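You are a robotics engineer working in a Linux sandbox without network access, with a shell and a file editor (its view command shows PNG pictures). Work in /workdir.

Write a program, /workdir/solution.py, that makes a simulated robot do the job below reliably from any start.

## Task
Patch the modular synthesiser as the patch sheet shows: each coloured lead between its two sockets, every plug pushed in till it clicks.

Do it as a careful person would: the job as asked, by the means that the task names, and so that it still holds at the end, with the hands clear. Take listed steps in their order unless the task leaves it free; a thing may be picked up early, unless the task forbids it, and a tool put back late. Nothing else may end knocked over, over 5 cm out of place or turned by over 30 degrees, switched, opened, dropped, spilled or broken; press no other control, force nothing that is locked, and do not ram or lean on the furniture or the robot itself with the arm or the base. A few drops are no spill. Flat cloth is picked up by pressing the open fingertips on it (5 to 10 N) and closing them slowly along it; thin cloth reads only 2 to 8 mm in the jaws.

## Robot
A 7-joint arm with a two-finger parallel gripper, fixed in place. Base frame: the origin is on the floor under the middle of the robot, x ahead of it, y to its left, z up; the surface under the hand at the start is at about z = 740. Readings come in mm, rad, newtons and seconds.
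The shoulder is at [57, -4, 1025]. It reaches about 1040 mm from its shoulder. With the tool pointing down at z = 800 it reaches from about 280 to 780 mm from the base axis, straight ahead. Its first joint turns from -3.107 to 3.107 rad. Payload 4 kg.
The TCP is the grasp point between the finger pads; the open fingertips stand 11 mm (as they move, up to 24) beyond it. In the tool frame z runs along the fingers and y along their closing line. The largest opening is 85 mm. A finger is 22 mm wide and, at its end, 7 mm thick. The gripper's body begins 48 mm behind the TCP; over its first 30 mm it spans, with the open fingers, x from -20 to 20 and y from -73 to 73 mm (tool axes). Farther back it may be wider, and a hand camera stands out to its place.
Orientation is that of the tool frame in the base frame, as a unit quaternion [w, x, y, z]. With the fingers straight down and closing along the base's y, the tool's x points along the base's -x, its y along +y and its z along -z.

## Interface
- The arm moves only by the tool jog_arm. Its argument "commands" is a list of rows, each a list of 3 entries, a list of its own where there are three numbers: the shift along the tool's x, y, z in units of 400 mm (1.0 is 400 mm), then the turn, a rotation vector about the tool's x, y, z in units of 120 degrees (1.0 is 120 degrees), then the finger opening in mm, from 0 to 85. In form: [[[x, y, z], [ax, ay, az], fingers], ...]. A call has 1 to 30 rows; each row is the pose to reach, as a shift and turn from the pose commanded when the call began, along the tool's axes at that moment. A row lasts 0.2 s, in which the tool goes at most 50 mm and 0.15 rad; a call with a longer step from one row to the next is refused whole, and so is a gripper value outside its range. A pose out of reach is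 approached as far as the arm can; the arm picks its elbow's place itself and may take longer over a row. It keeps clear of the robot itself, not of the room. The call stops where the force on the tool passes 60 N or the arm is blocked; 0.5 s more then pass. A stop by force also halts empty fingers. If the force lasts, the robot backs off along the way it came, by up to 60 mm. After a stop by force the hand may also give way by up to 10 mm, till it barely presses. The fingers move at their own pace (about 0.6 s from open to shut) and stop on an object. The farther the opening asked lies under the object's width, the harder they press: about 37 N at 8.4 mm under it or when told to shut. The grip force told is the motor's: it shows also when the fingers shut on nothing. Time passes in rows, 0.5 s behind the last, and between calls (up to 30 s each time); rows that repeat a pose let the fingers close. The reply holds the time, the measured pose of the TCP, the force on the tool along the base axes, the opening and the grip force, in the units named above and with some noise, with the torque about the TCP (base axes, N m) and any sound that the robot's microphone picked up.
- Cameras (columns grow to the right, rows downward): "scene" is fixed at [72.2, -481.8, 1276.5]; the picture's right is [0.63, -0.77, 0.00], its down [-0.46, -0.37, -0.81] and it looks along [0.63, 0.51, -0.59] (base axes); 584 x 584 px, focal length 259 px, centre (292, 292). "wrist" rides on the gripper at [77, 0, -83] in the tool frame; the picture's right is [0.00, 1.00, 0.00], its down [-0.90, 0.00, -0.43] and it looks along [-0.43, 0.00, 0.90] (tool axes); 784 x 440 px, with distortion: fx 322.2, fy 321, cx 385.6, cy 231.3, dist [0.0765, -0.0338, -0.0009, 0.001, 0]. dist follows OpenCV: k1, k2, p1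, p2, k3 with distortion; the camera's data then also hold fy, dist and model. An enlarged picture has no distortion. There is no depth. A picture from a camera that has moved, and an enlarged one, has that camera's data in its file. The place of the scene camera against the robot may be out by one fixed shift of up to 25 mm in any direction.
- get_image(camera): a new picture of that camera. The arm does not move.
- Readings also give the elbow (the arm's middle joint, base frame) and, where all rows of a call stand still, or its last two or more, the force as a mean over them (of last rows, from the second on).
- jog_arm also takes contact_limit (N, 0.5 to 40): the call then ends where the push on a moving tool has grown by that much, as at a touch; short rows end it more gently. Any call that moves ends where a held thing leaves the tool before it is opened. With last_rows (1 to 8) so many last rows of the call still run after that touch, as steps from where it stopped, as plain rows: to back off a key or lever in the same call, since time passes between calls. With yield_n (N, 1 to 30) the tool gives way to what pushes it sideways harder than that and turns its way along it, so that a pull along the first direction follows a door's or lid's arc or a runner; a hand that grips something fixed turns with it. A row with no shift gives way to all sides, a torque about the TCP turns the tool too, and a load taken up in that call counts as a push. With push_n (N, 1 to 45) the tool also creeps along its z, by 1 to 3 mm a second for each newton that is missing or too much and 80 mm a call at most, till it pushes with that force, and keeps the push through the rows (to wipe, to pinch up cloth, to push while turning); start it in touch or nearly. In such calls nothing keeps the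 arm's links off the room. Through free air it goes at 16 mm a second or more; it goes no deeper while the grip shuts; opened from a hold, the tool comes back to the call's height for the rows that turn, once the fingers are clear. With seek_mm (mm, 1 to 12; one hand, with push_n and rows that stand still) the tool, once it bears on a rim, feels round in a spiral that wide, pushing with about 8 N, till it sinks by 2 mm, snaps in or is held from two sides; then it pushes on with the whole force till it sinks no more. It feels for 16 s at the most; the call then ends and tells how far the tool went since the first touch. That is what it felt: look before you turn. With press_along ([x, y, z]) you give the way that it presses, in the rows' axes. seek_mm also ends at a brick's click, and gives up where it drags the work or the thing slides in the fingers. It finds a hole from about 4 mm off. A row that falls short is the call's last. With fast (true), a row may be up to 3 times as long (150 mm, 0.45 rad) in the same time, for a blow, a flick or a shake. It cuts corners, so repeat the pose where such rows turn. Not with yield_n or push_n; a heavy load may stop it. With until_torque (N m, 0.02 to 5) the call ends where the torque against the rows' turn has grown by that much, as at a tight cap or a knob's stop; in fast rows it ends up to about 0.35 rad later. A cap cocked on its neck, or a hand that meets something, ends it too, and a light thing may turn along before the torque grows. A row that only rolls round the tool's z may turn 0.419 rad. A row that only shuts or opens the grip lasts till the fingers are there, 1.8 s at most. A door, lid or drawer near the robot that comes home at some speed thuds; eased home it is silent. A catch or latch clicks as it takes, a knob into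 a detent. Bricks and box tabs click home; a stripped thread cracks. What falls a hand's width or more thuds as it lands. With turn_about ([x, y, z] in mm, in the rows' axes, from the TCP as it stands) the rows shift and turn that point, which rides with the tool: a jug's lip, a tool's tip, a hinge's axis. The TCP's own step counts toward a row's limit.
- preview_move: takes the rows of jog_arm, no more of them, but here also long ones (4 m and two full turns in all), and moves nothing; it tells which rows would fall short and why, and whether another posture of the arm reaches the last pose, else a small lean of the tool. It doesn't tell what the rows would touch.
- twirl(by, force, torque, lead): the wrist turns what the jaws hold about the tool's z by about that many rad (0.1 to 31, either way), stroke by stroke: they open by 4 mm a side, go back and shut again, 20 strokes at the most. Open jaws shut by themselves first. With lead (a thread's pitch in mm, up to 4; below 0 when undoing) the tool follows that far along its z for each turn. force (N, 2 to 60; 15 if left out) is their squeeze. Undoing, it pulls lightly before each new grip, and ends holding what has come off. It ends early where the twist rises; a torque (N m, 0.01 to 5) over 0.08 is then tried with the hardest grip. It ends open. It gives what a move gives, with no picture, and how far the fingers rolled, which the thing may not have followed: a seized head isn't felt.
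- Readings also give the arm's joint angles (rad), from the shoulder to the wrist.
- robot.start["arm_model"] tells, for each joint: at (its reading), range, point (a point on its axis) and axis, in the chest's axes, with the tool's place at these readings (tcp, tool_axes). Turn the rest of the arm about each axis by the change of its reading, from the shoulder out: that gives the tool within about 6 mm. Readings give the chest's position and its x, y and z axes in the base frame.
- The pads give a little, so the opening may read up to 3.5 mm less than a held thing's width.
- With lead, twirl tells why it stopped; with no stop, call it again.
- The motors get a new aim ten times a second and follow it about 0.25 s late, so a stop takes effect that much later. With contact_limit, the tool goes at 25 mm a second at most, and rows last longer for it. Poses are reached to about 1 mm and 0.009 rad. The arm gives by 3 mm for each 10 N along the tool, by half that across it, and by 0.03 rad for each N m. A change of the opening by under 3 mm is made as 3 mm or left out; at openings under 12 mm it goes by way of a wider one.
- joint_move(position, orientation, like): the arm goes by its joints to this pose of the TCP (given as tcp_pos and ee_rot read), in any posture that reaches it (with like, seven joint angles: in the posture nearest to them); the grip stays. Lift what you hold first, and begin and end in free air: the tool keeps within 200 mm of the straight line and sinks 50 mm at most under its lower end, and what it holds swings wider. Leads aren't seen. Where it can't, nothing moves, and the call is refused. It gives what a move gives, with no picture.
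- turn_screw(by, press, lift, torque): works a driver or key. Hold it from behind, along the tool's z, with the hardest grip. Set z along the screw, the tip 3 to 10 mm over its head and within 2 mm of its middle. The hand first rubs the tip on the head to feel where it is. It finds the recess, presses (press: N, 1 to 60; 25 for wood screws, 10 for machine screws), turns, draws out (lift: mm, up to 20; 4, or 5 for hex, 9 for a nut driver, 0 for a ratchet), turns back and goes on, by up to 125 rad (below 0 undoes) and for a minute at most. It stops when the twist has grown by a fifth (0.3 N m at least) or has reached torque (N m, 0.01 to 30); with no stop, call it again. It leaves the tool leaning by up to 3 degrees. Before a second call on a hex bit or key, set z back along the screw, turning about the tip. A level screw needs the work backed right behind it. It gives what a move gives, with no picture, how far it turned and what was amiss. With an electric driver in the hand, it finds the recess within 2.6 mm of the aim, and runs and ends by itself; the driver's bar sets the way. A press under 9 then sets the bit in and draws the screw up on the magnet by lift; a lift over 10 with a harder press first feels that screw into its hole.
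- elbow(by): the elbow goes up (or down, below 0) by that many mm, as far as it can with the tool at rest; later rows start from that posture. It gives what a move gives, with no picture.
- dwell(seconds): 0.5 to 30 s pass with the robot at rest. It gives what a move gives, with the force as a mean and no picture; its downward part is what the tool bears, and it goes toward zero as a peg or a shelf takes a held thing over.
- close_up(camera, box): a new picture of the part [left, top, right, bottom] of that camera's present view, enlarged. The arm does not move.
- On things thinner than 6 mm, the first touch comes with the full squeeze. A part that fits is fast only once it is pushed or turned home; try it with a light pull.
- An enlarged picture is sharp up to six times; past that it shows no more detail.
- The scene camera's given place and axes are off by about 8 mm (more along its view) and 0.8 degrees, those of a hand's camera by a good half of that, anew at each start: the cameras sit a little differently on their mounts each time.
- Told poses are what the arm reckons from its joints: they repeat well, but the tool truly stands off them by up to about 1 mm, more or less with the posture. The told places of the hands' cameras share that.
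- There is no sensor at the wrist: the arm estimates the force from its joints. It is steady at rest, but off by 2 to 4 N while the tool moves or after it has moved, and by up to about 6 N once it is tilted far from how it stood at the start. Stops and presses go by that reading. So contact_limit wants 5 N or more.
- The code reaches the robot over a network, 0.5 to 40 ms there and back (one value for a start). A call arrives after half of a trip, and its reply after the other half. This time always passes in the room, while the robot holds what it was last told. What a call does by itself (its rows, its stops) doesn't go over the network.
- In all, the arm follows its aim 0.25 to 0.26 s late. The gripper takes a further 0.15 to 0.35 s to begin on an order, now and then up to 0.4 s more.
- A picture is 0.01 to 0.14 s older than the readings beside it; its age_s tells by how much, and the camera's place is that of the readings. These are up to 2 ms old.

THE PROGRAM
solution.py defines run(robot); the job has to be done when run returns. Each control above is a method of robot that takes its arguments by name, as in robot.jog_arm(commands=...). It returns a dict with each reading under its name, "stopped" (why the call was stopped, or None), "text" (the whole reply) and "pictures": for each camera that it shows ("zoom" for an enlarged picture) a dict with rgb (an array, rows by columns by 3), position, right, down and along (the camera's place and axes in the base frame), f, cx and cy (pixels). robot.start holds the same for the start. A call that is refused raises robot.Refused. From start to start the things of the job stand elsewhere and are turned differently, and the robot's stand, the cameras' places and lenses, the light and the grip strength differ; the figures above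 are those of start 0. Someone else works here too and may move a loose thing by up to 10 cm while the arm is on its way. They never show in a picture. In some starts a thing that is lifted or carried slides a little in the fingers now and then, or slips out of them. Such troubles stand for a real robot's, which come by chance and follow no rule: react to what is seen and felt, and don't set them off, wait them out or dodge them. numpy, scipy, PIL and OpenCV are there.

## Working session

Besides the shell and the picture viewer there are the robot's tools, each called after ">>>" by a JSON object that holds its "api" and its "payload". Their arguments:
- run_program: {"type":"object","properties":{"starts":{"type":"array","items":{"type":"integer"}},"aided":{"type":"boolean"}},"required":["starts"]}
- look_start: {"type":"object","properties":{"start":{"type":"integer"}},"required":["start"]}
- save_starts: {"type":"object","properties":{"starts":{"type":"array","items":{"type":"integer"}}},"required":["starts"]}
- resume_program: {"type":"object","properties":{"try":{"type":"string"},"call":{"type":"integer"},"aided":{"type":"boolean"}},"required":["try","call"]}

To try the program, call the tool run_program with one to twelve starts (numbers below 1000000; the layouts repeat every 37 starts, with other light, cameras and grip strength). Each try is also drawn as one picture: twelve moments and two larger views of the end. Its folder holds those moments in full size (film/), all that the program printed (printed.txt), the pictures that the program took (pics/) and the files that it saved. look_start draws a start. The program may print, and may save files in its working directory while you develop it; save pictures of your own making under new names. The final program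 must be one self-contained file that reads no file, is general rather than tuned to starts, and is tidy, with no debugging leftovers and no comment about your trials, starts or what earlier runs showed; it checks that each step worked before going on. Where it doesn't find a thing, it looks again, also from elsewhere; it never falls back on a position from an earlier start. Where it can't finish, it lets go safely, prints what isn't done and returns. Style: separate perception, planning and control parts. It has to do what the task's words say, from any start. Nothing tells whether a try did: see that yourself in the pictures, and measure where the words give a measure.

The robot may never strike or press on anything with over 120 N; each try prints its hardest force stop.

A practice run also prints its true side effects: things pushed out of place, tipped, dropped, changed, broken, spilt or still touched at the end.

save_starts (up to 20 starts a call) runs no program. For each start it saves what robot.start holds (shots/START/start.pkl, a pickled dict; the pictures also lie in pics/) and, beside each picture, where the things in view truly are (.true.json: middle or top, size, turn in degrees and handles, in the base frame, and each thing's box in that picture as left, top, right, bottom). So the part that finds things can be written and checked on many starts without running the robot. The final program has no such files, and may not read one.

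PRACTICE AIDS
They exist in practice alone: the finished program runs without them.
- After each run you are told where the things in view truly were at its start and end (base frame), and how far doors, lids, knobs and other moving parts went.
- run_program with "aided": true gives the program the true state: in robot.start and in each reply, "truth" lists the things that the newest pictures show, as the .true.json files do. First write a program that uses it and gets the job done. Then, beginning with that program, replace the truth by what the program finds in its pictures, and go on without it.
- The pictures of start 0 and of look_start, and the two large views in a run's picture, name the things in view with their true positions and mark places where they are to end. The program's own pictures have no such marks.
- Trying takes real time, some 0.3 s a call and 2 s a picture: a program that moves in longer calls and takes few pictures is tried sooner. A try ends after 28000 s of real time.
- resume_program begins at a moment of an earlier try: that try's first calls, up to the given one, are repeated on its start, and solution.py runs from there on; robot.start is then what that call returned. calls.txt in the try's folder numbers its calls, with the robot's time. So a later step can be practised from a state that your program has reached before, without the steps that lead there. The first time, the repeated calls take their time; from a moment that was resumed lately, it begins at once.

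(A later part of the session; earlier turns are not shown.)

```bash
cd /workdir/dev; ls -la . src src_v1; wc -l src/*.py; cat mk.sh
```

```text
.:
total 41496
drwxr-xr-x 4 agent agent    4096 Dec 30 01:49 .
drwxr-xr-x 7 agent agent    4096 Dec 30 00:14 ..
-rw-r--r-- 1 agent agent    2970 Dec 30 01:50 a.txt
-rw-r--r-- 1 agent agent    3570 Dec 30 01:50 b.txt
-rw-r--r-- 1 agent agent    1592 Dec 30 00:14 base.py
-rw-r--r-- 1 agent agent   94519 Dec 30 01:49 built.py
-rw-r--r-- 1 agent agent     224 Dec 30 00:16 cal0.npy
-rw-r--r-- 1 agent agent    1079 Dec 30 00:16 cal0.pkl
-rw-r--r-- 1 agent agent    3055 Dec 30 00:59 dbg.py
-rw-r--r-- 1 agent agent    1268 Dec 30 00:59 ev.py
-rw-r--r-- 1 agent agent    1395 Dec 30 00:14 ex1.py
-rw-r--r-- 1 agent agent    2419 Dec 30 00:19 ex2.py
-rw-r--r-- 1 agent agent    1608 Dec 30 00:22 ex3.py
-rw-r--r-- 1 agent agent    1795 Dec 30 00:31 ex4.py
-rw-r--r-- 1 agent agent     509 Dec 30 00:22 exlib.py
-rw-r--r-- 1 agent agent     743 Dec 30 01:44 exp.py
-rw-r--r-- 1 agent agent     956 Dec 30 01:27 exp_feet.py
-rw-r--r-- 1 agent agent    1396 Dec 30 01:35 exp_lift.py
-rw-r--r-- 1 agent agent    1689 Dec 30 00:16 geo.py
-rw-r--r-- 1 agent agent     940 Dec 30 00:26 kin.py
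-rw-r--r-- 1 agent agent     749 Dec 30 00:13 lay.py
-rw-r--r-- 1 agent agent    2065 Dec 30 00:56 lib.py
-rw-r--r-- 1 agent agent     531 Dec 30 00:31 logwrap.py
-rw-r--r-- 1 agent agent 4385469 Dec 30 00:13 m_scene_0.png
-rw-r--r-- 1 agent agent 4545178 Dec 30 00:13 m_scene_18.png
-rw-r--r-- 1 agent agent 4714709 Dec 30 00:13 m_scene_27.png
-rw-r--r-- 1 agent agent  601297 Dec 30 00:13 m_scene_36.png
-rw-r--r-- 1 agent agent 4635369 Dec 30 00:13 m_scene_9.png
-rw-r--r-- 1 agent agent 3959655 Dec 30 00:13 m_wrist_0.png
-rw-r--r-- 1 agent agent 3796244 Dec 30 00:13 m_wrist_16.png
-rw-r--r-- 1 agent agent 3927388 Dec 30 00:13 m_wrist_24.png
-rw-r--r-- 1 agent agent 2539030 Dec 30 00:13 m_wrist_32.png
-rw-r--r-- 1 agent agent 4021119 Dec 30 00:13 m_wrist_8.png
-rwxr-xr-x 1 agent agent     333 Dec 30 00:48 mk.sh
-rw-r--r-- 1 agent agent     843 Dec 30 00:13 mont.py
-rw-r--r-- 1 agent agent 1571587 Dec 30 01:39 o.png
-rw-r--r-- 1 agent agent 2758808 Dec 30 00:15 o2.png
-rw-r--r-- 1 agent agent    1831 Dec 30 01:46 off.py
-rw-r--r-- 1 agent agent    1373 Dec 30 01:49 offplan.py
-rw-r--r-- 1 agent agent  199191 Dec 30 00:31 p1.png
-rw-r--r-- 1 agent agent   88271 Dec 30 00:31 p3.png
-rw-r--r-- 1 agent agent  182970 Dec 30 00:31 p32.png
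-rw-r--r-- 1 agent agent  153652 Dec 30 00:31 p36.png
-rw-r--r-- 1 agent agent  146209 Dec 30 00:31 p4.png
-rw-r--r-- 1 agent agent     609 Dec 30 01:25 q.py
-rw-r--r-- 1 agent agent     477 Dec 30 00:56 sh.py
-rw-r--r-- 1 agent agent     445 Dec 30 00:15 show.py
drwxr-xr-x 2 agent agent    4096 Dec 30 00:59 src
drwxr-xr-x 2 agent agent    4096 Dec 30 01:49 src_v1
-rw-r--r-- 1 agent agent    3907 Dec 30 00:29 synths.pkl
-rw-r--r-- 1 agent agent     843 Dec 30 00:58 t.py
-rw-r--r-- 1 agent agent     866 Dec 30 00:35 t2.py
-rwxr-xr-x 1 agent agent     532 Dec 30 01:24 tr.sh

src:
total 120
drwxr-xr-x 2 agent agent  4096 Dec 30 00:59 .
drwxr-xr-x 4 agent agent  4096 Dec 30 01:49 ..
-rw-r--r-- 1 agent agent  7289 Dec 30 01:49 00_head.py
-rw-r--r-- 1 agent agent  5993 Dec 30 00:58 10_view.py
-rw-r--r-- 1 agent agent  6737 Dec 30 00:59 20_panel.py
-rw-r--r-- 1 agent agent  2463 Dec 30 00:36 30_sheet.py
-rw-r--r-- 1 agent agent  3539 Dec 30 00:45 34_desk.py
-rw-r--r-- 1 agent agent  9712 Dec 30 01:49 35_plugs.py
-rw-r--r-- 1 agent agent  3846 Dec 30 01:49 40_scene.py
-rw-r--r-- 1 agent agent  9915 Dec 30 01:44 50_kin.py
-rw-r--r-- 1 agent agent  9580 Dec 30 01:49 55_paths.py
-rw-r--r-- 1 agent agent 14915 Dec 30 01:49 60_choice.py
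-rw-r--r-- 1 agent agent  4384 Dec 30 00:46 70_arm.py
-rw-r--r-- 1 agent agent 16146 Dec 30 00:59 80_job.py

src_v1:
total 112
drwxr-xr-x 2 agent agent  4096 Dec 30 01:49 .
drwxr-xr-x 4 agent agent  4096 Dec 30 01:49 ..
-rw-r--r-- 1 agent agent  7233 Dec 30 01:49 00_head.py
-rw-r--r-- 1 agent agent  5993 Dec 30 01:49 10_view.py
-rw-r--r-- 1 agent agent  6737 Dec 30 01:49 20_panel.py
-rw-r--r-- 1 agent agent  2463 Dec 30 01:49 30_sheet.py
-rw-r--r-- 1 agent agent  3539 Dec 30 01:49 34_desk.py
-rw-r--r-- 1 agent agent  9257 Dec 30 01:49 35_plugs.py
-rw-r--r-- 1 agent agent  2844 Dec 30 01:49 40_scene.py
-rw-r--r-- 1 agent agent  9915 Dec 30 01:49 50_kin.py
-rw-r--r-- 1 agent agent  6760 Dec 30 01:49 55_paths.py
-rw-r--r-- 1 agent agent  9156 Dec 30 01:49 60_choice.py
-rw-r--r-- 1 agent agent  4384 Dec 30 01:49 70_arm.py
-rw-r--r-- 1 agent agent 16146 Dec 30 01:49 80_job.py
  218 src/00_head.py
  133 src/10_view.py
  141 src/20_panel.py
   56 src/30_sheet.py
   72 src/34_desk.py
  196 src/35_plugs.py
   73 src/40_scene.py
  200 src/50_kin.py
  202 src/55_paths.py
  261 src/60_choice.py
   99 src/70_arm.py
  352 src/80_job.py
 2003 total
#!/bin/bash
# mk.sh [maxrounds]  -> debug build ; mk.sh final -> clean build
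cd /workdir/dev
if [ "$1" = final ]; then cat src/*.py > ../solution.py; else cat src/*.py dbg.py | sed "s/_MAXROUNDS=99/_MAXROUNDS=${1:-99}/" > ../solution.py; fi
python -c "import ast;ast.parse(open('/workdir/solution.py').read())"; wc -l ../solution.py
```

```bash
cd /workdir/dev; cat src/00_head.py src/10*.py
```

```text
"""Patch a modular synthesiser as its patch sheet shows.

The hand camera is calibrated on the front panel, the sheet is read, and the
leads are fitted one by one.  A lead is lifted by one plug, its free plug is
laid down on a clear part of the desk, and both plugs are then pushed home.

The file has four parts: geometry, perception, planning and control.
Lengths are in mm, forces in N, and angles in degrees unless named otherwise.
"""
import functools
import itertools
import math
from dataclasses import dataclass, replace

import cv2
import numpy as np
from scipy.optimize import least_squares
from scipy.spatial.transform import Rotation

# =============================================================================
# Geometry: the shapes of the things, and frames
# =============================================================================

UP = np.array([0.0, 0.0, 1.0])
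NOMINAL_DESK_Z = 740.0

# The front panel, in panel axes: along the socket row, up the slope, outward.
SOCKET_COUNT = 12
SOCKET_PITCH = 36.0
SOCKET_HEIGHT = 57.0
PANEL_SLOPE = 55.0
MODULE_EDGES = (-216.0, -144.0, -72.0, 36.0, 108.0, 216.0)
MODULES = tuple(zip(MODULE_EDGES, MODULE_EDGES[1:]))
RINGS = np.array([[(i - 5.5) * SOCKET_PITCH, 0.0, 0.0] for i in range(SOCKET_COUNT)])
LAMPS = np.array([[(a + b) / 2, 49.8, 1.5] for a, b in MODULES])
SCREWS = np.array([[x, y, 0.6] for a, b in MODULES for x in (a + 5, b - 5) for y in (-28.1, 79.1)])

# The case, measured from the middle of the socket row.
CASE_HALF_WIDTH = 230.0
CASE_FRONT = 23.0
CASE_BACK = 146.0
CASE_HEIGHT = 128.0
CHEEK_WIDTH = 14.0
FOOT_ASIDE, FOOT_FRONT = 190.0, -2.0

# A plug, measured along its axis backward from the shoulder behind the pin.
PIN_LENGTH = 30.0
BODY_FRONT, BODY_BACK, BOOT_END = 6.2, 33.9, 44.0
BODY_RADIUS = 7.1
PLUG_WIDTH = 15.0
AXIS_HEIGHT = 7.3
GRIP_POINT = 21.0
CORD_LENGTH = {"red": 350.0, "yellow": 410.0, "blue": 350.0, "green": 350.0, "purple": 350.0}

# The hand, in tool axes.
CAMERA_PLACE = np.array([77.0, 0.0, -83.0])
CAMERA_LEAN = 25.6
FINGER_TIP = 23.5
FINGER_HALF_WIDTH = 11.0
FINGER_THICKNESS = 13.5


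def unit(vector):
    return np.asarray(vector, float) / np.linalg.norm(vector)


def heading(azimuth):
    """The level unit vector with that azimuth."""
    angle = math.radians(azimuth)
    return np.array([math.cos(angle), math.sin(angle), 0.0])


def direction(azimuth, pitch):
    """The unit vector with that azimuth that rises by pitch."""
    angle = math.radians(pitch)
    return heading(azimuth) * math.cos(angle) + UP * math.sin(angle)


def azimuth_of(vector):
    return math.degrees(math.atan2(vector[1], vector[0]))


def wrap(angle):
    return (angle + 180.0) % 360.0 - 180.0


def turn_matrix(rotation_vector):
    return cv2.Rodrigues(np.asarray(rotation_vector, float))[0]


def turn_vector(matrix):
    return Rotation.from_matrix(matrix).as_rotvec()


@dataclass(frozen=True)
class Pose:
    """A pose of the tool.

    The hand camera looks toward the azimuth, the fingers tilt from straight
    down toward it, and lean to its left.
    """
    place: np.ndarray
    azimuth: float
    tilt: float = 0.0
    lean: float = 0.0

    @property
    def axes(self):
        left = heading(self.azimuth + 90)
        fingers = direction(self.azimuth, self.tilt - 90)
        upright = np.column_stack([np.cross(left, fingers), left, fingers])
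        return turn_matrix(heading(self.azimuth) * math.radians(self.lean)) @ upright

    @staticmethod
    def from_axes(place, axes):
        back = np.cross(axes[:, 1], UP)
        lean = math.degrees(math.asin(axes[2, 1]))
        tilt = math.degrees(math.asin(np.clip(axes[:, 2] @ unit(back), -1, 1)))
        return Pose(np.asarray(place, float), azimuth_of(back), tilt, lean)

    def shifted(self, shift):
        return replace(self, place=self.place + shift)

    def at_height(self, z):
        return self.shifted(UP * (z - self.place[2]))

    def turned_near(self, azimuth):
        """The same pose, its azimuth written as near as can be to the given one."""
        return replace(self, azimuth=azimuth + wrap(self.azimuth - azimuth))

    def blend(self, other, share):
        mix = lambda a, b: a + (b - a) * share
        return Pose(mix(self.place, other.place), mix(self.azimuth, other.azimuth),
                    mix(self.tilt, other.tilt), mix(self.lean, other.lean))

    def to_base(self, points):
        return self.place + np.asarray(points) @ self.axes.T

    def to_tool(self, points):
        return (np.asarray(points) - self.place) @ self.axes


@dataclass(frozen=True)
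class Synth:
    """Where the synthesiser stands: the middle of its socket row, and the
    azimuth in which one looks at its panel."""
    origin: np.ndarray
    azimuth: float

    @property
    def desk_z(self):
        return self.origin[2] - SOCKET_HEIGHT

    @property
    def panel_axes(self):
        along, slope = heading(self.azimuth - 90), direction(self.azimuth, PANEL_SLOPE)
        return np.column_stack([along, slope, np.cross(along, slope)])

    @property
    def inward(self):
        return -self.panel_axes[:, 2]

    @property
    def desk_axes(self):
        return np.column_stack([heading(self.azimuth - 90), -heading(self.azimuth), UP])

    def on_panel(self, points):
        return self.origin + np.asarray(points) @ self.panel_axes.T

    def socket(self, number):
        return self.on_panel(RINGS[number - 1])

    def plug_at(self, number, colour, gap=0.0):
        """A plug in line with that socket, its shoulder so far from home."""
        return Plug(colour, self.socket(number) - self.inward * (GRIP_POINT + gap), self.inward)

    def on_desk(self, points):
        """Base coordinates of (to the right, in front of the sockets, over the desk)."""
        return self.origin - UP * SOCKET_HEIGHT + np.asarray(points) @ self.desk_axes.T

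    def desk_coordinates(self, points):
        return (np.asarray(points) - self.origin + UP * SOCKET_HEIGHT) @ self.desk_axes

    def case_distance(self, points):
        """How far the points are outside the case (a lower bound near its edges)."""
        right, front, height = np.moveaxis(self.desk_coordinates(points), -1, 0)
        cheek = np.where(np.abs(right) > MODULE_EDGES[-1] - 3, 4.0, 0.0)
        panel = (np.asarray(points) - self.origin) @ self.panel_axes[:, 2] - cheek
        return np.maximum.reduce([np.abs(right) - CASE_HALF_WIDTH, front - CASE_FRONT,
                                  -front - CASE_BACK, height - CASE_HEIGHT, panel])


@dataclass(frozen=True)
class Plug:
    """A plug: the place of its grip point, and the way that its pin points."""
    colour: str
    place: np.ndarray
    axis: np.ndarray

    @property
    def azimuth(self):
        return azimuth_of(self.axis)

    @property
    def pitch(self):
        return math.degrees(math.asin(np.clip(self.axis[2], -1, 1)))

    def point(self, behind_shoulder):
        """Points on the axis, so far behind the shoulder."""
        return self.place + np.multiply.outer(GRIP_POINT - np.asarray(behind_shoulder), self.axis)

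    def in_tool(self, pose):
        return Plug(self.colour, pose.to_tool(self.place), self.axis @ pose.axes)

    def in_base(self, pose):
        return Plug(self.colour, pose.to_base(self.place), pose.axes @ self.axis)


# =============================================================================
# Perception: pictures and colours
# =============================================================================

# Colours as (log red/green, log blue/green), measured from the desk's wood.
LEAD_CHROMA = {"red": (0.88, 0.08), "yellow": (0.07, -1.0), "blue": (-0.55, 0.87),
               "green": (-0.85, -0.30), "purple": (0.40, 0.95)}
GREY_CHROMA = (-0.13, 0.27)
USUAL_WOOD_CHROMA = (0.20, -0.36)


def chroma_of(rgb):
    logs = np.log(rgb.astype(np.float32) + 8)
    return np.stack([logs[..., 0] - logs[..., 1], logs[..., 2] - logs[..., 1]], axis=-1)


def blur(image, sigma):
    return cv2.GaussianBlur(image, (0, 0), sigma)


def disc(radius):
    return cv2.getStructuringElement(cv2.MORPH_ELLIPSE, (2 * radius + 1, 2 * radius + 1))


def peaks(response, radius, floor, most):
    """The (column, row) of the strongest local maxima."""
    rows, columns = np.nonzero((response >= cv2.dilate(response, disc(radius))) & (response > floor))
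    order = np.argsort(-response[rows, columns])[:most]
    return np.column_stack([columns[order], rows[order]])


class Calibration:
    """What is learnt about the hand camera: its mounting error and colour cast."""

    def __init__(self):
        self.mount = np.zeros(6)
        self.wood = np.array(USUAL_WOOD_CHROMA, np.float32)

    def learn_wood(self, views, synth):
        right, front = np.meshgrid(np.arange(-300, 301, 6.0), np.arange(40, 141, 6.0))
        points = synth.on_desk(np.stack([right, front, 0 * right], axis=-1))
        samples = np.vstack([view.sample(view.rgb, points)[view.shows(points)] for view in views])
        samples = samples[samples.mean(axis=1) > 60]
        if len(samples) > 200:
            self.wood = np.median(chroma_of(samples), axis=0)


class View:
    """A picture of the hand camera, with the geometry to measure in it."""

    def __init__(self, picture, calibration):
        self.rgb = np.ascontiguousarray(picture["rgb"])
        self.calibration = calibration
        self.told_place = np.array(picture["position"], float)
        u, _, vt = np.linalg.svd(np.column_stack([picture["right"], picture["down"], picture["along"]]))
        self.told_axes = u @ vt
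        self.focal = np.array([picture["f"], picture.get("fy", picture["f"])], float)
        self.centre = np.array([picture["cx"], picture["cy"]], float)
        self.distortion = np.array(picture.get("dist", np.zeros(5)), float)
        self.size = np.array(self.rgb.shape[1::-1])
        self._colour_maps = {}

    def frame(self, mount=None):
        mount = self.calibration.mount if mount is None else mount
        return self.told_place + self.told_axes @ mount[:3], self.told_axes @ turn_matrix(mount[3:])

    @property
    def place(self):
        return self.frame()[0]

    def project(self, points, mount=None):
        place, axes = self.frame(mount)
        local = (np.asarray(points) - place) @ axes
        depth = np.maximum(local[..., 2], 1e-3)
        x, y = local[..., 0] / depth, local[..., 1] / depth
        k1, k2, p1, p2, k3 = self.distortion
        r2 = np.minimum(x * x + y * y, 2.4)
        radial = 1 + r2 * (k1 + r2 * (k2 + r2 * k3))
        bent = np.stack([x * radial + 2 * p1 * x * y + p2 * (r2 + 2 * x * x),
                         y * radial + 2 * p2 * x * y + p1 * (r2 + 2 * y * y)], axis=-1)
        return np.clip(bent * self.focal + self.centre, -1e4, 1e4)

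    def rays(self, pixels):
        matrix = np.array([[self.focal[0], 0, self.centre[0]], [0, self.focal[1], self.centre[1]], [0, 0, 1]])
        flat = cv2.undistortPoints(np.asarray(pixels, float).reshape(-1, 1, 2), matrix, self.distortion)
        rays = np.column_stack([flat.reshape(-1, 2), np.ones(len(flat))]) @ self.frame()[1].T
        return rays / np.linalg.norm(rays, axis=1, keepdims=True)

    def at_height(self, pixels, z):
        """Where the pixels' rays meet the level z."""
        rays = self.rays(pixels)
        return self.place + rays * ((z - self.place[2]) / np.minimum(rays[:, 2], -1e-3))[:, None]

    def shows(self, points, border=2):
        pixels = self.project(points)
        return np.all((pixels >= border) & (pixels <= self.size - 1 - border), axis=-1)

    def mm_per_pixel(self, point):
        return np.linalg.norm(point - self.place) / self.focal[0]

    def sample(self, image, points):
        """The image's values at a grid of points in space; zero outside the picture."""
        pixels = self.project(points).astype(np.float32)
        return cv2.remap(image, pixels[..., 0], pixels[..., 1], cv2.INTER_LINEAR)

    def _map(self, name, make):
        key = (name, tuple(self.calibration.wood))
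        if key not in self._colour_maps:
            self._colour_maps[key] = make().astype(np.float32)
        return self._colour_maps[key]

    @property
    def grey(self):
        return self._map("grey", lambda: self.rgb.mean(axis=2))

    @property
    def chroma(self):
        return self._map("chroma", lambda: chroma_of(blur(self.rgb.astype(np.float32), 0.6)) - self.calibration.wood)

    def colour(self, name):
        """For each pixel, from 0 to 1, how far it has the colour of that lead."""
        def make():
            plain = np.array(GREY_CHROMA if name in ("blue", "purple") else (0.0, 0.0))
            span = np.array(LEAD_CHROMA[name]) - plain
            offset = (self.chroma - plain) / (span @ span)
            share, aside = offset @ span, np.abs(offset @ (-span[1], span[0]))
            return np.clip((share - 0.15) / 0.6, 0, 1) * np.clip((0.52 * share + 0.05 - aside) / 0.12, 0, 1)
        return self._map(name, make)

    def shade(self, name):
        """For each pixel, how dark it is in the channel in which that lead is darkest."""
        channel = np.argmin((LEAD_CHROMA[name][0] + USUAL_WOOD_CHROMA[0], 0, LEAD_CHROMA[name][1]))
        return self._map(("shade", channel), lambda: -np.log(blur(self.rgb[..., channel].astype(np.float32), 0.6) + 25))
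```

```bash
cd /workdir/dev; cat src/20_panel.py src/30_sheet.py src/34_desk.py src/35_plugs.py src/40_scene.py
```

```text
# =============================================================================
# Perception: the front panel
# =============================================================================

def spot_pattern(inner, outer, margin, softness):
    """A ring (or a dot, with no inner radius) on a dark ground, in pixels."""
    half = int(math.ceil(outer + margin))
    radius = np.hypot(*np.mgrid[-half:half + 1, -half:half + 1])
    shape = np.clip(outer - radius + 0.5, 0, 1) * (np.clip(radius - inner + 0.5, 0, 1) if inner else 1)
    return blur(shape.astype(np.float32), softness)


def likeness(image, pattern):
    """The normalised correlation with a pattern, centred on each pixel."""
    half = pattern.shape[0] // 2
    return cv2.copyMakeBorder(cv2.matchTemplate(image, pattern, cv2.TM_CCOEFF_NORMED),
                              half, half, half, half, cv2.BORDER_CONSTANT, value=0)


def redness(view):
    red, green, blue = np.moveaxis(view.rgb.astype(np.float32), -1, 0)
    return red - np.maximum(green, blue)


def guess_synths(view, socket_z):
    """Likely places of the synthesiser, from the pattern of its lamps and rings."""
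    rings = np.max([likeness(view.grey, spot_pattern(r / 2, r, r / 4, 0.9))
                    for r in 4.5 * 1.25 ** np.arange(7)], axis=0)
    red = view.chroma[..., 0]
    lamps = np.max([blur(red, s) - blur(red, 3 * s) for s in (1.0, 2.0, 3.5)], axis=0)
    lamps *= blur(cv2.erode(view.grey, disc(3)), 4) < 0.6 * np.percentile(view.grey, 75)
    lamp_rise = Synth(np.zeros(3), 0).on_panel(LAMPS[0])[2]
    spots = peaks(lamps, 6, 0.12, 40)
    if len(spots) < 2:
        return []
    spots = view.at_height(spots, socket_z + lamp_rise)
    rings, lamps = cv2.dilate(rings, disc(3)), cv2.dilate(np.minimum(lamps / 0.25, 1), disc(3))
    guesses = []
    for left, right in itertools.permutations(spots, 2):
        azimuth, gap = azimuth_of(right - left) + 90, np.linalg.norm(right - left)
        if heading(azimuth) @ (left - view.place) <= 0:
            continue
        for first, second in itertools.combinations(LAMPS, 2):
            if abs(gap / (second[0] - first[0]) - 1) < 0.07:
                origin = (left + right) / 2 - Synth(np.zeros(3), azimuth).on_panel((first + second) / 2)
                synth = Synth(origin, azimuth)
                score = (np.maximum(view.sample(rings, synth.on_panel(RINGS[None])) - 0.45, 0).sum()
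                         + view.sample(lamps, synth.on_panel(LAMPS[None])).sum())
                guesses.append((score, synth))
    return [synth for _, synth in sorted(guesses, key=lambda guess: -guess[0])[:5]]


def match_marks(view, synth, reach):
    """Rings, lamps and screws near their expected places: (panel points, pixels)."""
    scale = 4.0
    softness = scale * max(0.35, 0.9 * view.mm_per_pixel(synth.origin))
    kinds = [(RINGS, view.grey, spot_pattern(3.7 * scale, 7.4 * scale, 2 * scale, softness), reach),
             (LAMPS, redness(view), spot_pattern(0, 2.8 * scale, 3 * scale, softness), reach)]
    if reach < 4:
        kinds.append((SCREWS, view.grey, spot_pattern(0, 2.2 * scale, 1.2 * scale, softness), 2.5))
    marks, pixels = [], []
    for points, image, pattern, leeway in kinds:
        slack = int(leeway * scale)
        half = pattern.shape[0] // 2 + slack
        rows, columns = np.mgrid[-half:half + 1, -half:half + 1] / scale
        window = np.stack([columns, rows, 0 * rows], axis=-1)
        for point in points[view.shows(synth.on_panel(points), border=6)]:
            patch = view.sample(image, synth.on_panel(point + window))
            match = cv2.matchTemplate(patch, pattern, cv2.TM_CCOEFF_NORMED)
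            _, best, _, (x, y) = cv2.minMaxLoc(match)
            if best < 0.8 or np.ptp(patch) < 15 or min(x, y) < 1 or max(x, y) > 2 * slack - 1:
                continue
            finer = [(a - c) / (2 * (a - 2 * b + c) - 1e-9)
                     for a, b, c in (match[y, x - 1:x + 2], match[y - 1:y + 2, x])]
            found = point + np.array([x + finer[0] - slack, y + finer[1] - slack, 0]) / scale
            marks.append(point)
            pixels.append(view.project(synth.on_panel(found)))
    return np.reshape(marks, (-1, 3)), np.reshape(pixels, (-1, 2))


def fit_synth(views, synth, reach, height_doubt=1.0, calibrate=False):
    """Fit the panel to its marks in the views; returns the fit and the marks that agree.

    With calibrate, the camera's mounting error is fitted too.
    """
    calibration = views[0].calibration
    matches = [match_marks(view, synth, reach) for view in views]
    marks = np.vstack([found for found, _ in matches])
    if len(marks) < 3:
        return synth, marks[:0]
    doubt = np.array([30, 30, height_doubt, 10] + [4.0] * 3 + [0.008] * 3)[:10 if calibrate else 4]

    def errors(values):
        trial = Synth(synth.origin + values[:3], synth.azimuth + values[3])
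        mount = values[4:] if calibrate else None
        return np.vstack([(view.project(trial.on_panel(found), mount) - pixels) * view.mm_per_pixel(synth.origin)
                          for view, (found, pixels) in zip(views, matches)])

    start = np.concatenate([np.zeros(4), calibration.mount])[:len(doubt)]
    values = least_squares(lambda v: np.concatenate([errors(v).ravel() / 0.6, v / doubt]),
                           start, loss="soft_l1", x_scale=doubt).x
    agreeing = marks[np.linalg.norm(errors(values), axis=1) < (4.0 if reach > 4 else 2.0)]
    if calibrate:
        calibration.mount = values[4:]
    return Synth(synth.origin + values[:3], synth.azimuth + values[3]), agreeing


def count_of(kind, marks):
    return int(np.isin(marks[:, 1], kind[:, 1]).sum())


def socket_offset(view, synth, number):
    """How far that socket's ring shows from where it is thought to be, or None."""
    for mark, pixel in zip(*match_marks(view, synth, 6)):
        if np.array_equal(mark, RINGS[number - 1]):
            ray, away = view.rays([pixel])[0], synth.socket(number) - view.place
            return ray * (away @ synth.inward) / (ray @ synth.inward) - away
    return None


def find_synth(view, known=None):
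    """The synthesiser as one picture shows it, or None.

    A known place is tried first; its height is then taken as measured.
    """
    socket_z = known.origin[2] if known else NOMINAL_DESK_Z + SOCKET_HEIGHT
    height_doubt = 0.3 if known else 10.0

    def guesses():
        if known:
            yield known
        yield from guess_synths(view, socket_z)

    for guess in guesses():
        synth, _ = fit_synth([view], guess, 9, height_doubt)
        synth, marks = fit_synth([view], synth, 3.5, height_doubt)
        if count_of(LAMPS, marks) >= 3 and len(marks) >= 9:
            return synth
    return None




# =============================================================================
# Perception: the patch sheet
# =============================================================================

def ink_dots(view):
    """Round spots of ink on a light ground: their pixels and radii."""
    dark = blur(view.rgb.min(axis=2).astype(np.float32), 0.7)
    paper = cv2.morphologyEx(dark, cv2.MORPH_CLOSE, disc(14))
    depth = cv2.distanceTransform((dark < 0.62 * paper).astype(np.uint8), cv2.DIST_L2, 5)
    dots = peaks(blur(depth, 1.0), 5, 2.0, 400)
    return dots.astype(float), depth[dots[:, 1], dots[:, 0]]


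def even_rows(dots, radii):
    """Rows of one dot for each socket, alike in size and evenly spaced."""
    for first, second in itertools.permutations(range(len(dots)), 2):
        pitch = np.linalg.norm(dots[second] - dots[first])
        if not 3 < pitch / radii[first] < 7:
            continue
        row = [first, second]
        while len(row) < SOCKET_COUNT and 0.6 < radii[row[-1]] / radii[row[-2]] < 1.6:
            recent = row[-3:]
            step = (dots[recent[-1]] - dots[recent[0]]) / (len(recent) - 1)
            misses = np.linalg.norm(dots - dots[row[-1]] - step, axis=1)
            if misses.min() > 0.2 * pitch:
                break
            row.append(int(misses.argmin()))
        if len(row) == SOCKET_COUNT:
            yield dots[row]


def ink_colour(chroma):
    """The lead whose colour this is, measured from the paper; None for black."""
    if np.linalg.norm(chroma) < 0.4:
        return None
    return max(LEAD_CHROMA, key=lambda name: unit(np.subtract(LEAD_CHROMA[name], GREY_CHROMA)) @ chroma)


def read_sheet(view, synth):
    """The two sockets of each colour, from the sheet's drawing of the socket row, or None."""
    soft = blur(view.rgb.astype(np.float32), 1.2)
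    paper = cv2.morphologyEx(soft, cv2.MORPH_CLOSE, disc(14))
    chroma = chroma_of(soft) - chroma_of(paper)
    for row in even_rows(*ink_dots(view)):
        left, right = view.rays(row[[0, -1]])
        if (right - left) @ synth.desk_axes[:, 0] < 0:
            continue
        patch = {}
        for number, (x, y) in enumerate(row.astype(int), start=1):
            patch.setdefault(ink_colour(chroma[y, x]), []).append(number)
        patch.pop(None, None)
        if patch and all(len(sockets) == 2 for sockets in patch.values()):
            return {colour: tuple(sockets) for colour, sockets in patch.items()}
    return None


# =============================================================================
# Perception: the desk
# =============================================================================

DESK_CELL = 2.0
DESK_RIGHT, DESK_FRONT = np.arange(-660, 661, DESK_CELL), np.arange(-220, 401, DESK_CELL)


def desk_grid(height):
    """The desk coordinates of the cells of a map, at that height."""
    right, front = np.meshgrid(DESK_RIGHT, DESK_FRONT)
    return np.stack([right, front, np.full_like(right, height)], axis=-1)


def hidden_by_synth(view, synth, points):
    """Whether the case, or the room that seated plugs take, lies between the camera and the points."""
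    points = np.asarray(points)
    rise = np.arange(4.0, CASE_HEIGHT, 8).reshape(-1, *[1] * points.ndim)
    line = points + (view.place - points) * rise / np.maximum(view.place[2] - points[..., 2:], 1)
    along, slope, outward = np.moveaxis((line - synth.origin) @ synth.panel_axes, -1, 0)
    seated = (np.abs(along) < MODULE_EDGES[-1]) & (np.abs(slope) < 9) & (outward < BODY_BACK)
    return np.any((synth.case_distance(line) < 2) | seated, axis=0)


def well_seen(view, synth, points):
    """Whether the points of the desk are in the picture, unhidden, and not seen at a slant."""
    sight = view.place - points
    steep = sight[..., 2] > 0.55 * np.linalg.norm(sight, axis=-1)
    return view.shows(points, border=4) & steep & ~hidden_by_synth(view, synth, points)


def front_edge(views, synth, inside):
    """The desk's front edge, as a point on it and its outward normal.

    It is the line beyond the inside points along which all views show a step.
    """
    cells = synth.on_desk(desk_grid(0.0))
    steps, seen = 0.0, 0.0
    for view in views:
        shown = view.shows(cells, border=6)
        shade = cv2.GaussianBlur(np.log(view.sample(view.grey, cells) + 8), (0, 0), sigmaX=4, sigmaY=0.7)
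        steps = steps + shown * np.minimum(np.abs(np.gradient(shade, axis=0)) / 0.04, 1)
        seen = seen + shown
    inside = synth.desk_coordinates(inside)
    columns = np.arange(len(DESK_RIGHT))
    best = (0.45, 0.0, inside[:, 1].max())
    for slope in np.arange(-0.3, 0.3, 0.004):
        fronts = np.arange((inside[:, 1] - slope * inside[:, 0]).max() - 10, DESK_FRONT[-1], DESK_CELL)
        rows = np.rint((fronts[:, None] + slope * DESK_RIGHT - DESK_FRONT[0]) / DESK_CELL).astype(int)
        within = (rows >= 0) & (rows < len(DESK_FRONT))
        rows = rows * within
        support = (steps[rows, columns] * within).sum(axis=1) / ((seen[rows, columns] * within).sum(axis=1) + 100)
        if len(fronts):
            best = max(best, (support.max(), slope, fronts[support.argmax()]))
    _, slope, front = best
    return synth.on_desk((0, front, 0)), synth.desk_axes @ unit((-slope, 1, 0))


def lead_maps(views, synth):
    """For each colour, a map of the desk of where it shows; each cell is taken from the nearest view of it."""
    cells = synth.on_desk(desk_grid(3.0))
    coarse = cells[::4, ::4]
    nearness = []
    for view in views:
        seen = cv2.resize(well_seen(view, synth, coarse).astype(np.float32), cells.shape[1::-1]) > 0.9
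        seen &= blur(view.sample(view.grey, cells), 4) > 0.35 * np.percentile(view.grey, 75)
        nearness.append(seen / np.linalg.norm(cells - view.place, axis=-1))
    nearest, seen = np.argmax(nearness, axis=0), np.max(nearness, axis=0) > 0
    return {colour: seen * np.choose(nearest, [view.sample(view.colour(colour), cells) for view in views])
            for colour in LEAD_CHROMA}


# =============================================================================
# Perception: plugs
# =============================================================================

def grid(*axes):
    return np.array(list(itertools.product(*axes)), float)


# Points of a plug seen from above, as (behind the shoulder, aside), that have its colour or have not.
PLUG_BODY = grid((9, 14, 20, 26, 31), (-4.5, 0, 4.5))
PLUG_BOOT = grid((38, 42, 46), (0,))
PLUG_FLANKS = grid((10, 20, 30), (-13, 13))
PLUG_BOOT_FLANKS = grid((43, 47), (-8, 8))
PLUG_PIN = grid((-1, -6, -12), (-3, 0, 3))


def plug_on_desk(view, colour, spot):
    """The level plug near that spot that best fits the colours, and how well it does (0 to 1)."""
    trials = grid(np.arange(0, 360, 10), np.arange(-8, 9, 2), (-2, 0, 2))
    angles = np.radians(trials[:, 0])
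    axes = np.column_stack([np.cos(angles), np.sin(angles), 0 * angles])
    sides = np.cross(UP, axes)
    places = spot + axes * trials[:, 1:2] + sides * trials[:, 2:]

    def share(pattern):
        points = (places[:, None] + axes[:, None] * (GRIP_POINT - pattern[:, :1])
                  + sides[:, None] * pattern[:, 1:])
        return view.sample(view.colour(colour), points).mean(axis=1)

    scores = (0.7 * share(PLUG_BODY) + 0.3 * share(PLUG_BOOT) - 0.6 * share(PLUG_PIN)
              - 0.4 * share(PLUG_FLANKS) - 0.3 * share(PLUG_BOOT_FLANKS))
    best = scores.argmax()
    return Plug(colour, places[best], axes[best]), scores[best]


def body_outline(plug, eye):
    """Points on the outline of a plug's coloured body as seen from the eye, and their neighbours along it."""
    aside = unit(np.cross(plug.axis, eye - plug.place))
    toward = np.cross(aside, plug.axis)
    from_behind = (eye - plug.point(BODY_BACK)) @ plug.axis < 0
    back_arc = np.array((104, 114, 124, 134) if from_behind else (44, 52, 60, 68))
    sides = grid(np.linspace(BODY_FRONT + 3, BODY_BACK - 3, 6), (-87, 87))
    rims = np.vstack([grid((BODY_FRONT,), np.linspace(-56, 56, 8)), grid((BODY_BACK,), [*back_arc, *-back_arc])])

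    def on_body(stations):
        angles = np.radians(stations[:, 1:])
        return plug.point(stations[:, 0]) + BODY_RADIUS * (toward * np.cos(angles) + aside * np.sin(angles))

    return on_body(np.vstack([sides, rims])), on_body(np.vstack([sides + (1, 0), rims + (0, 2)]))


def match_outline(view, plug, reach):
    """For each point of the outline: its outward normal, the nearest edge of the colour, and whether it is one."""
    points, neighbours = map(view.project, body_outline(plug, view.place))
    normals = (neighbours - points) @ [[0, 1], [-1, 0]]
    normals /= np.linalg.norm(normals, axis=1, keepdims=True) + 1e-9
    normals *= np.sign(np.sum(normals * (points - points.mean(axis=0)), axis=1, keepdims=True))
    scale = view.mm_per_pixel(plug.place)
    gap = max(1.0, 0.4 / scale)
    count = math.ceil(2 * reach / scale / gap) + 4
    offsets = np.arange(-count, count + 1) * gap / 2
    lines = (points[:, None] + normals[:, None] * offsets[:, None]).astype(np.float32)
    colour, shade = (cv2.remap(image, lines[..., 0], lines[..., 1], cv2.INTER_LINEAR, borderMode=cv2.BORDER_REPLICATE)
                     for image in (view.colour(plug.colour), view.shade(plug.colour)))
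    inner, outer = np.maximum.accumulate(colour, axis=1)[:, 2:-6], colour[:, 8:]
    falls = np.maximum(0.7 * (colour[:, 2:-6] - colour[:, 6:-2]) + 1.3 * (shade[:, 2:-6] - shade[:, 6:-2]), 0)
    falls *= np.clip(0.4 + inner / 0.25, 0, 1) * np.clip((0.8 - outer) / 0.5, 0, 1)
    offsets = offsets[4:-4]
    steepest = offsets[np.argmax(falls * (1 - 0.4 * np.abs(offsets) / offsets[-1]), axis=1)]
    weights = falls * (np.abs(offsets - steepest[:, None]) < 1.2 * gap) + 1e-9
    edges = points + normals * (weights @ offsets / weights.sum(axis=1))[:, None]
    return normals, edges, weights.max(axis=1) > 0.3


def fit_plug(views, plug, frame, doubt, reaches=(4.0, 2.0, 1.2)):
    """Fit a plug to its outline in the views; returns the fit and the share of the outline that agrees.

    The doubt is how far it may lie off the given one: along the frame's three axes (mm), and
    turned about the frame's second and third (degrees).
    """
    doubt = np.array(doubt, float)
    values = np.zeros(5)

    def moved(change):
        change = change * doubt
        return Plug(plug.colour, plug.place + frame @ change[:3],
                    turn_matrix(frame[:, 1:] @ np.radians(change[3:])) @ plug.axis)

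    def errors(change):
        trial = moved(change)
        return np.concatenate([
            np.sum(normals * (view.project(body_outline(trial, view.place)[0]) - edges), axis=1)
            * view.mm_per_pixel(trial.place) for view, (normals, edges, _) in zip(views, matches)])

    for reach in reaches:
        matches = [match_outline(view, moved(values), reach) for view in views]
        found = np.concatenate([match[2] for match in matches])
        misses = errors(values)
        slopes = np.column_stack([(errors(values + step) - misses) / 0.01 for step in 0.01 * np.eye(5)])
        step = np.zeros(5)
        for tolerance in (reach, reach / 2, reach / 4):
            weights = found / (1 + ((misses + slopes @ step) / tolerance) ** 2) / 0.5 ** 2
            step = -np.linalg.solve((slopes.T * weights) @ slopes + np.eye(5), (slopes.T * weights) @ misses + values)
        values = values + step
    leeway = 0.4 + 0.5 * max(view.mm_per_pixel(plug.place) for view in views)
    return moved(values), float(np.mean(found & (np.abs(errors(values)) < leeway)))


def level_frame(azimuth):
    return np.column_stack([heading(azimuth), heading(azimuth + 90), UP])


def lying_plug(colour, spot, azimuth, desk_z):
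    return Plug(colour, spot * (1, 1, 0) + UP * (desk_z + AXIS_HEIGHT), heading(azimuth))


def loose_plugs(view, synth, colour):
    """The plugs of that colour that one picture shows on the desk, each with a score."""
    spots = synth.on_desk(desk_grid(AXIS_HEIGHT))
    body = blur(view.sample(view.colour(colour), spots), 3.5 / DESK_CELL)
    found = []
    for column, row in peaks(body, int(12 / DESK_CELL), 0.5, 16):
        spot = spots[row, column]
        if not well_seen(view, synth, spot):
            continue
        plug, score = plug_on_desk(view, colour, spot)
        if score > 0.4:
            plug, agreement = fit_plug([view], plug, level_frame(plug.azimuth), (5, 5, 0.5, 3, 15))
            if agreement > 0.5 and view.shows(plug.point([0, BOOT_END])).all():
                found.append((score * agreement / view.mm_per_pixel(spot) ** 0.5, plug))
    return found


def distinct_plugs(scored):
    """The best of each group of sightings of one plug, best first."""
    plugs = []
    for _, plug in sorted(scored, key=lambda sighting: -sighting[0]):
        if all(np.linalg.norm(plug.place - other.place) > 13 for other in plugs):
            plugs.append(plug)
    return plugs


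def plug_close_up(views, plug, desk_z):
    """A loose plug as close views show it: flat on the desk, unless a raised one fits clearly better."""
    frame = level_frame(plug.azimuth)
    flat, flat_agreement = fit_plug(views, lying_plug(plug.colour, plug.place, plug.azimuth, desk_z), frame,
                                    (6, 6, 0.3, 0.5, 15))
    if flat_agreement > 0.85:
        return flat, flat_agreement
    sight = unit(views[-1].place - plug.place)
    guesses = [Plug(plug.colour, plug.place + sight * rise / sight[2], direction(plug.azimuth, pitch))
               for rise, pitch in ((3, 0), (4, -12), (10, 0), (10, 15), (14, -22), (24, -35))]
    fits = [fit_plug(views, guess, frame, (8, 8, 8, 15, 15), (5.0, 3.0, 2.0, 1.2)) for guess in guesses]
    raised, agreement = max(fits, key=lambda fit: fit[1])
    clearly = agreement > flat_agreement + 0.1 and raised.place[2] > desk_z + AXIS_HEIGHT - 1.5
    return (raised, agreement) if clearly else (flat, flat_agreement)


def lead_volume(views, points):
    """For each of a grid of points in space, whether all the views show a lead of one colour there."""
    return np.max([np.min([view.sample(view.colour(colour), points) for view in views], axis=0)
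                   for colour in LEAD_CHROMA], axis=0) > 0.5


def seated_gap(views, synth, number, colour):
    """How far the plug of that colour stands out from home in that socket; None where none shows there."""
    def filled(plug):
        shares = [0.0]
        for view in views:
            outline = body_outline(plug, view.place)[0]
            inside = outline + 0.3 * (plug.place - outline)
            if view.shows(inside).all():
                shares.append(view.sample(view.colour(colour), inside[None]).mean())
        return max(shares)

    plug = max((synth.plug_at(number, colour, gap) for gap in (0, 7, 14, 21)), key=filled)
    if filled(plug) < 0.4:
        return None
    clear = [view for view in views if view.shows(plug.place)]
    plug, _ = fit_plug(clear, plug, synth.panel_axes[:, [2, 0, 1]], (8, 0.5, 0.5, 1, 1))
    return (synth.socket(number) - plug.point(0)) @ synth.inward


def held_plug(view, pose, expected):
    """The plug between the fingers, in tool axes, or None. It may have slid or turned about the closing line."""
    def fit(forward, down, turn):
        guess = Plug(expected.colour, expected.place + (forward, 0, down),
                     turn_matrix((0, math.radians(turn), 0)) @ expected.axis)
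        return fit_plug([view], guess.in_base(pose), pose.axes, (6, 1.5, 4, 10, 1))

    plug, agreement = fit(0, 0, 0)
    if agreement < 0.8:
        plug, agreement = max(itertools.starmap(fit, grid((0, -6, 6), (0, -4, 4), (0, -15, 15))), key=lambda f: f[1])
    return plug.in_tool(pose) if agreement > 0.6 else None


# =============================================================================
# Perception: the whole scene
# =============================================================================

@dataclass(frozen=True)
class Scene:
    """What a round of looks has shown: the colours in the sockets, the loose plugs, and maps of the cords."""
    synth: Synth
    edge: tuple
    seated: dict
    loose: dict
    maps: dict

    @staticmethod
    def seen_in(views, synth, seated, edge=None):
        loose = {}
        for colour in LEAD_CHROMA:
            plugs = distinct_plugs([found for view in views for found in loose_plugs(view, synth, colour)])
            loose[colour] = plugs[:2 - list(seated.values()).count(colour)]
        if edge is None:
            inside = [plug.place for plugs in loose.values() for plug in plugs]
            edge = front_edge(views, synth, np.array([synth.on_desk((0, 100, 0)), *inside]))
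        return Scene(synth, edge, seated, loose, lead_maps(views, synth))

    def edge_margin(self, points):
        """How far the points lie inside the desk's front edge."""
        return (self.edge[0] - np.asarray(points)) @ self.edge[1]

    def covered(self, points, colours):
        """For each point, how far leads of those colours lie there."""
        right, front, _ = self.synth.desk_coordinates(points).T
        rows = np.clip((front - DESK_FRONT[0]) / DESK_CELL + 0.5, 0, len(DESK_FRONT) - 1).astype(int)
        columns = np.clip((right - DESK_RIGHT[0]) / DESK_CELL + 0.5, 0, len(DESK_RIGHT) - 1).astype(int)
        return sum((self.maps[colour][rows, columns] for colour in colours), np.zeros(len(rows)))

    def plug_distance(self, points, ignored):
        """The least level distance from the points to the axis of a loose plug."""
        stations = np.linspace(-PIN_LENGTH, BOOT_END, 20)
        axes = [plug.point(stations) for plugs in self.loose.values() for plug in plugs
                if not any(plug is other for other in ignored)]
        if not axes:
            return math.inf
        return np.linalg.norm((np.vstack(axes)[:, None] - points)[..., :2], axis=-1).min()

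    def lies_under(self, colour, other):
        """Whether the other lead crosses over this one, which then shows in two pieces there."""
        masks = [(self.maps[name] > 0.4).astype(np.uint8) for name in (colour, other)]
        meetings = cv2.dilate(cv2.dilate(masks[0], disc(2)) & cv2.dilate(masks[1], disc(2)), disc(4))
        count, labels = cv2.connectedComponents(meetings)
        pieces = np.zeros(2)
        for label in range(1, count):
            pieces += [cv2.connectedComponents(mask * (labels == label))[0] for mask in masks]
        return pieces[0] > pieces[1]

    def entries(self, colour):
        """The places, in desk coordinates, where a cord of that colour goes under the case."""
        half, front = CASE_HALF_WIDTH + 10, CASE_FRONT + 10
        corners = [(-half, -CASE_BACK, 0), (-half, front, 0), (half, front, 0), (half, -CASE_BACK, 0)]
        ring = np.vstack([np.linspace(a, b, int(math.dist(a, b))) for a, b in zip(corners, corners[1:])])
        shown = np.flatnonzero(self.covered(self.synth.on_desk(ring), [colour]) > 0.4)
        return [ring[run].mean(axis=0) for run in np.split(shown, np.flatnonzero(np.diff(shown) > 6) + 1)
                if len(run) > 1]

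    def ringed_foot(self, colour):
        """The side (1 right, -1 left, else 0) of the front foot to either side of which that cord goes under."""
        entries = self.entries(colour)
        for side, (first, second) in itertools.product((1, -1), itertools.combinations(entries, 2)):
            foot = np.array([side * FOOT_ASIDE, FOOT_FRONT, 0])
            if np.linalg.norm((first + second) / 2 - foot) < 62 and np.linalg.norm(first - second) > 15:
                return side
        return 0
```

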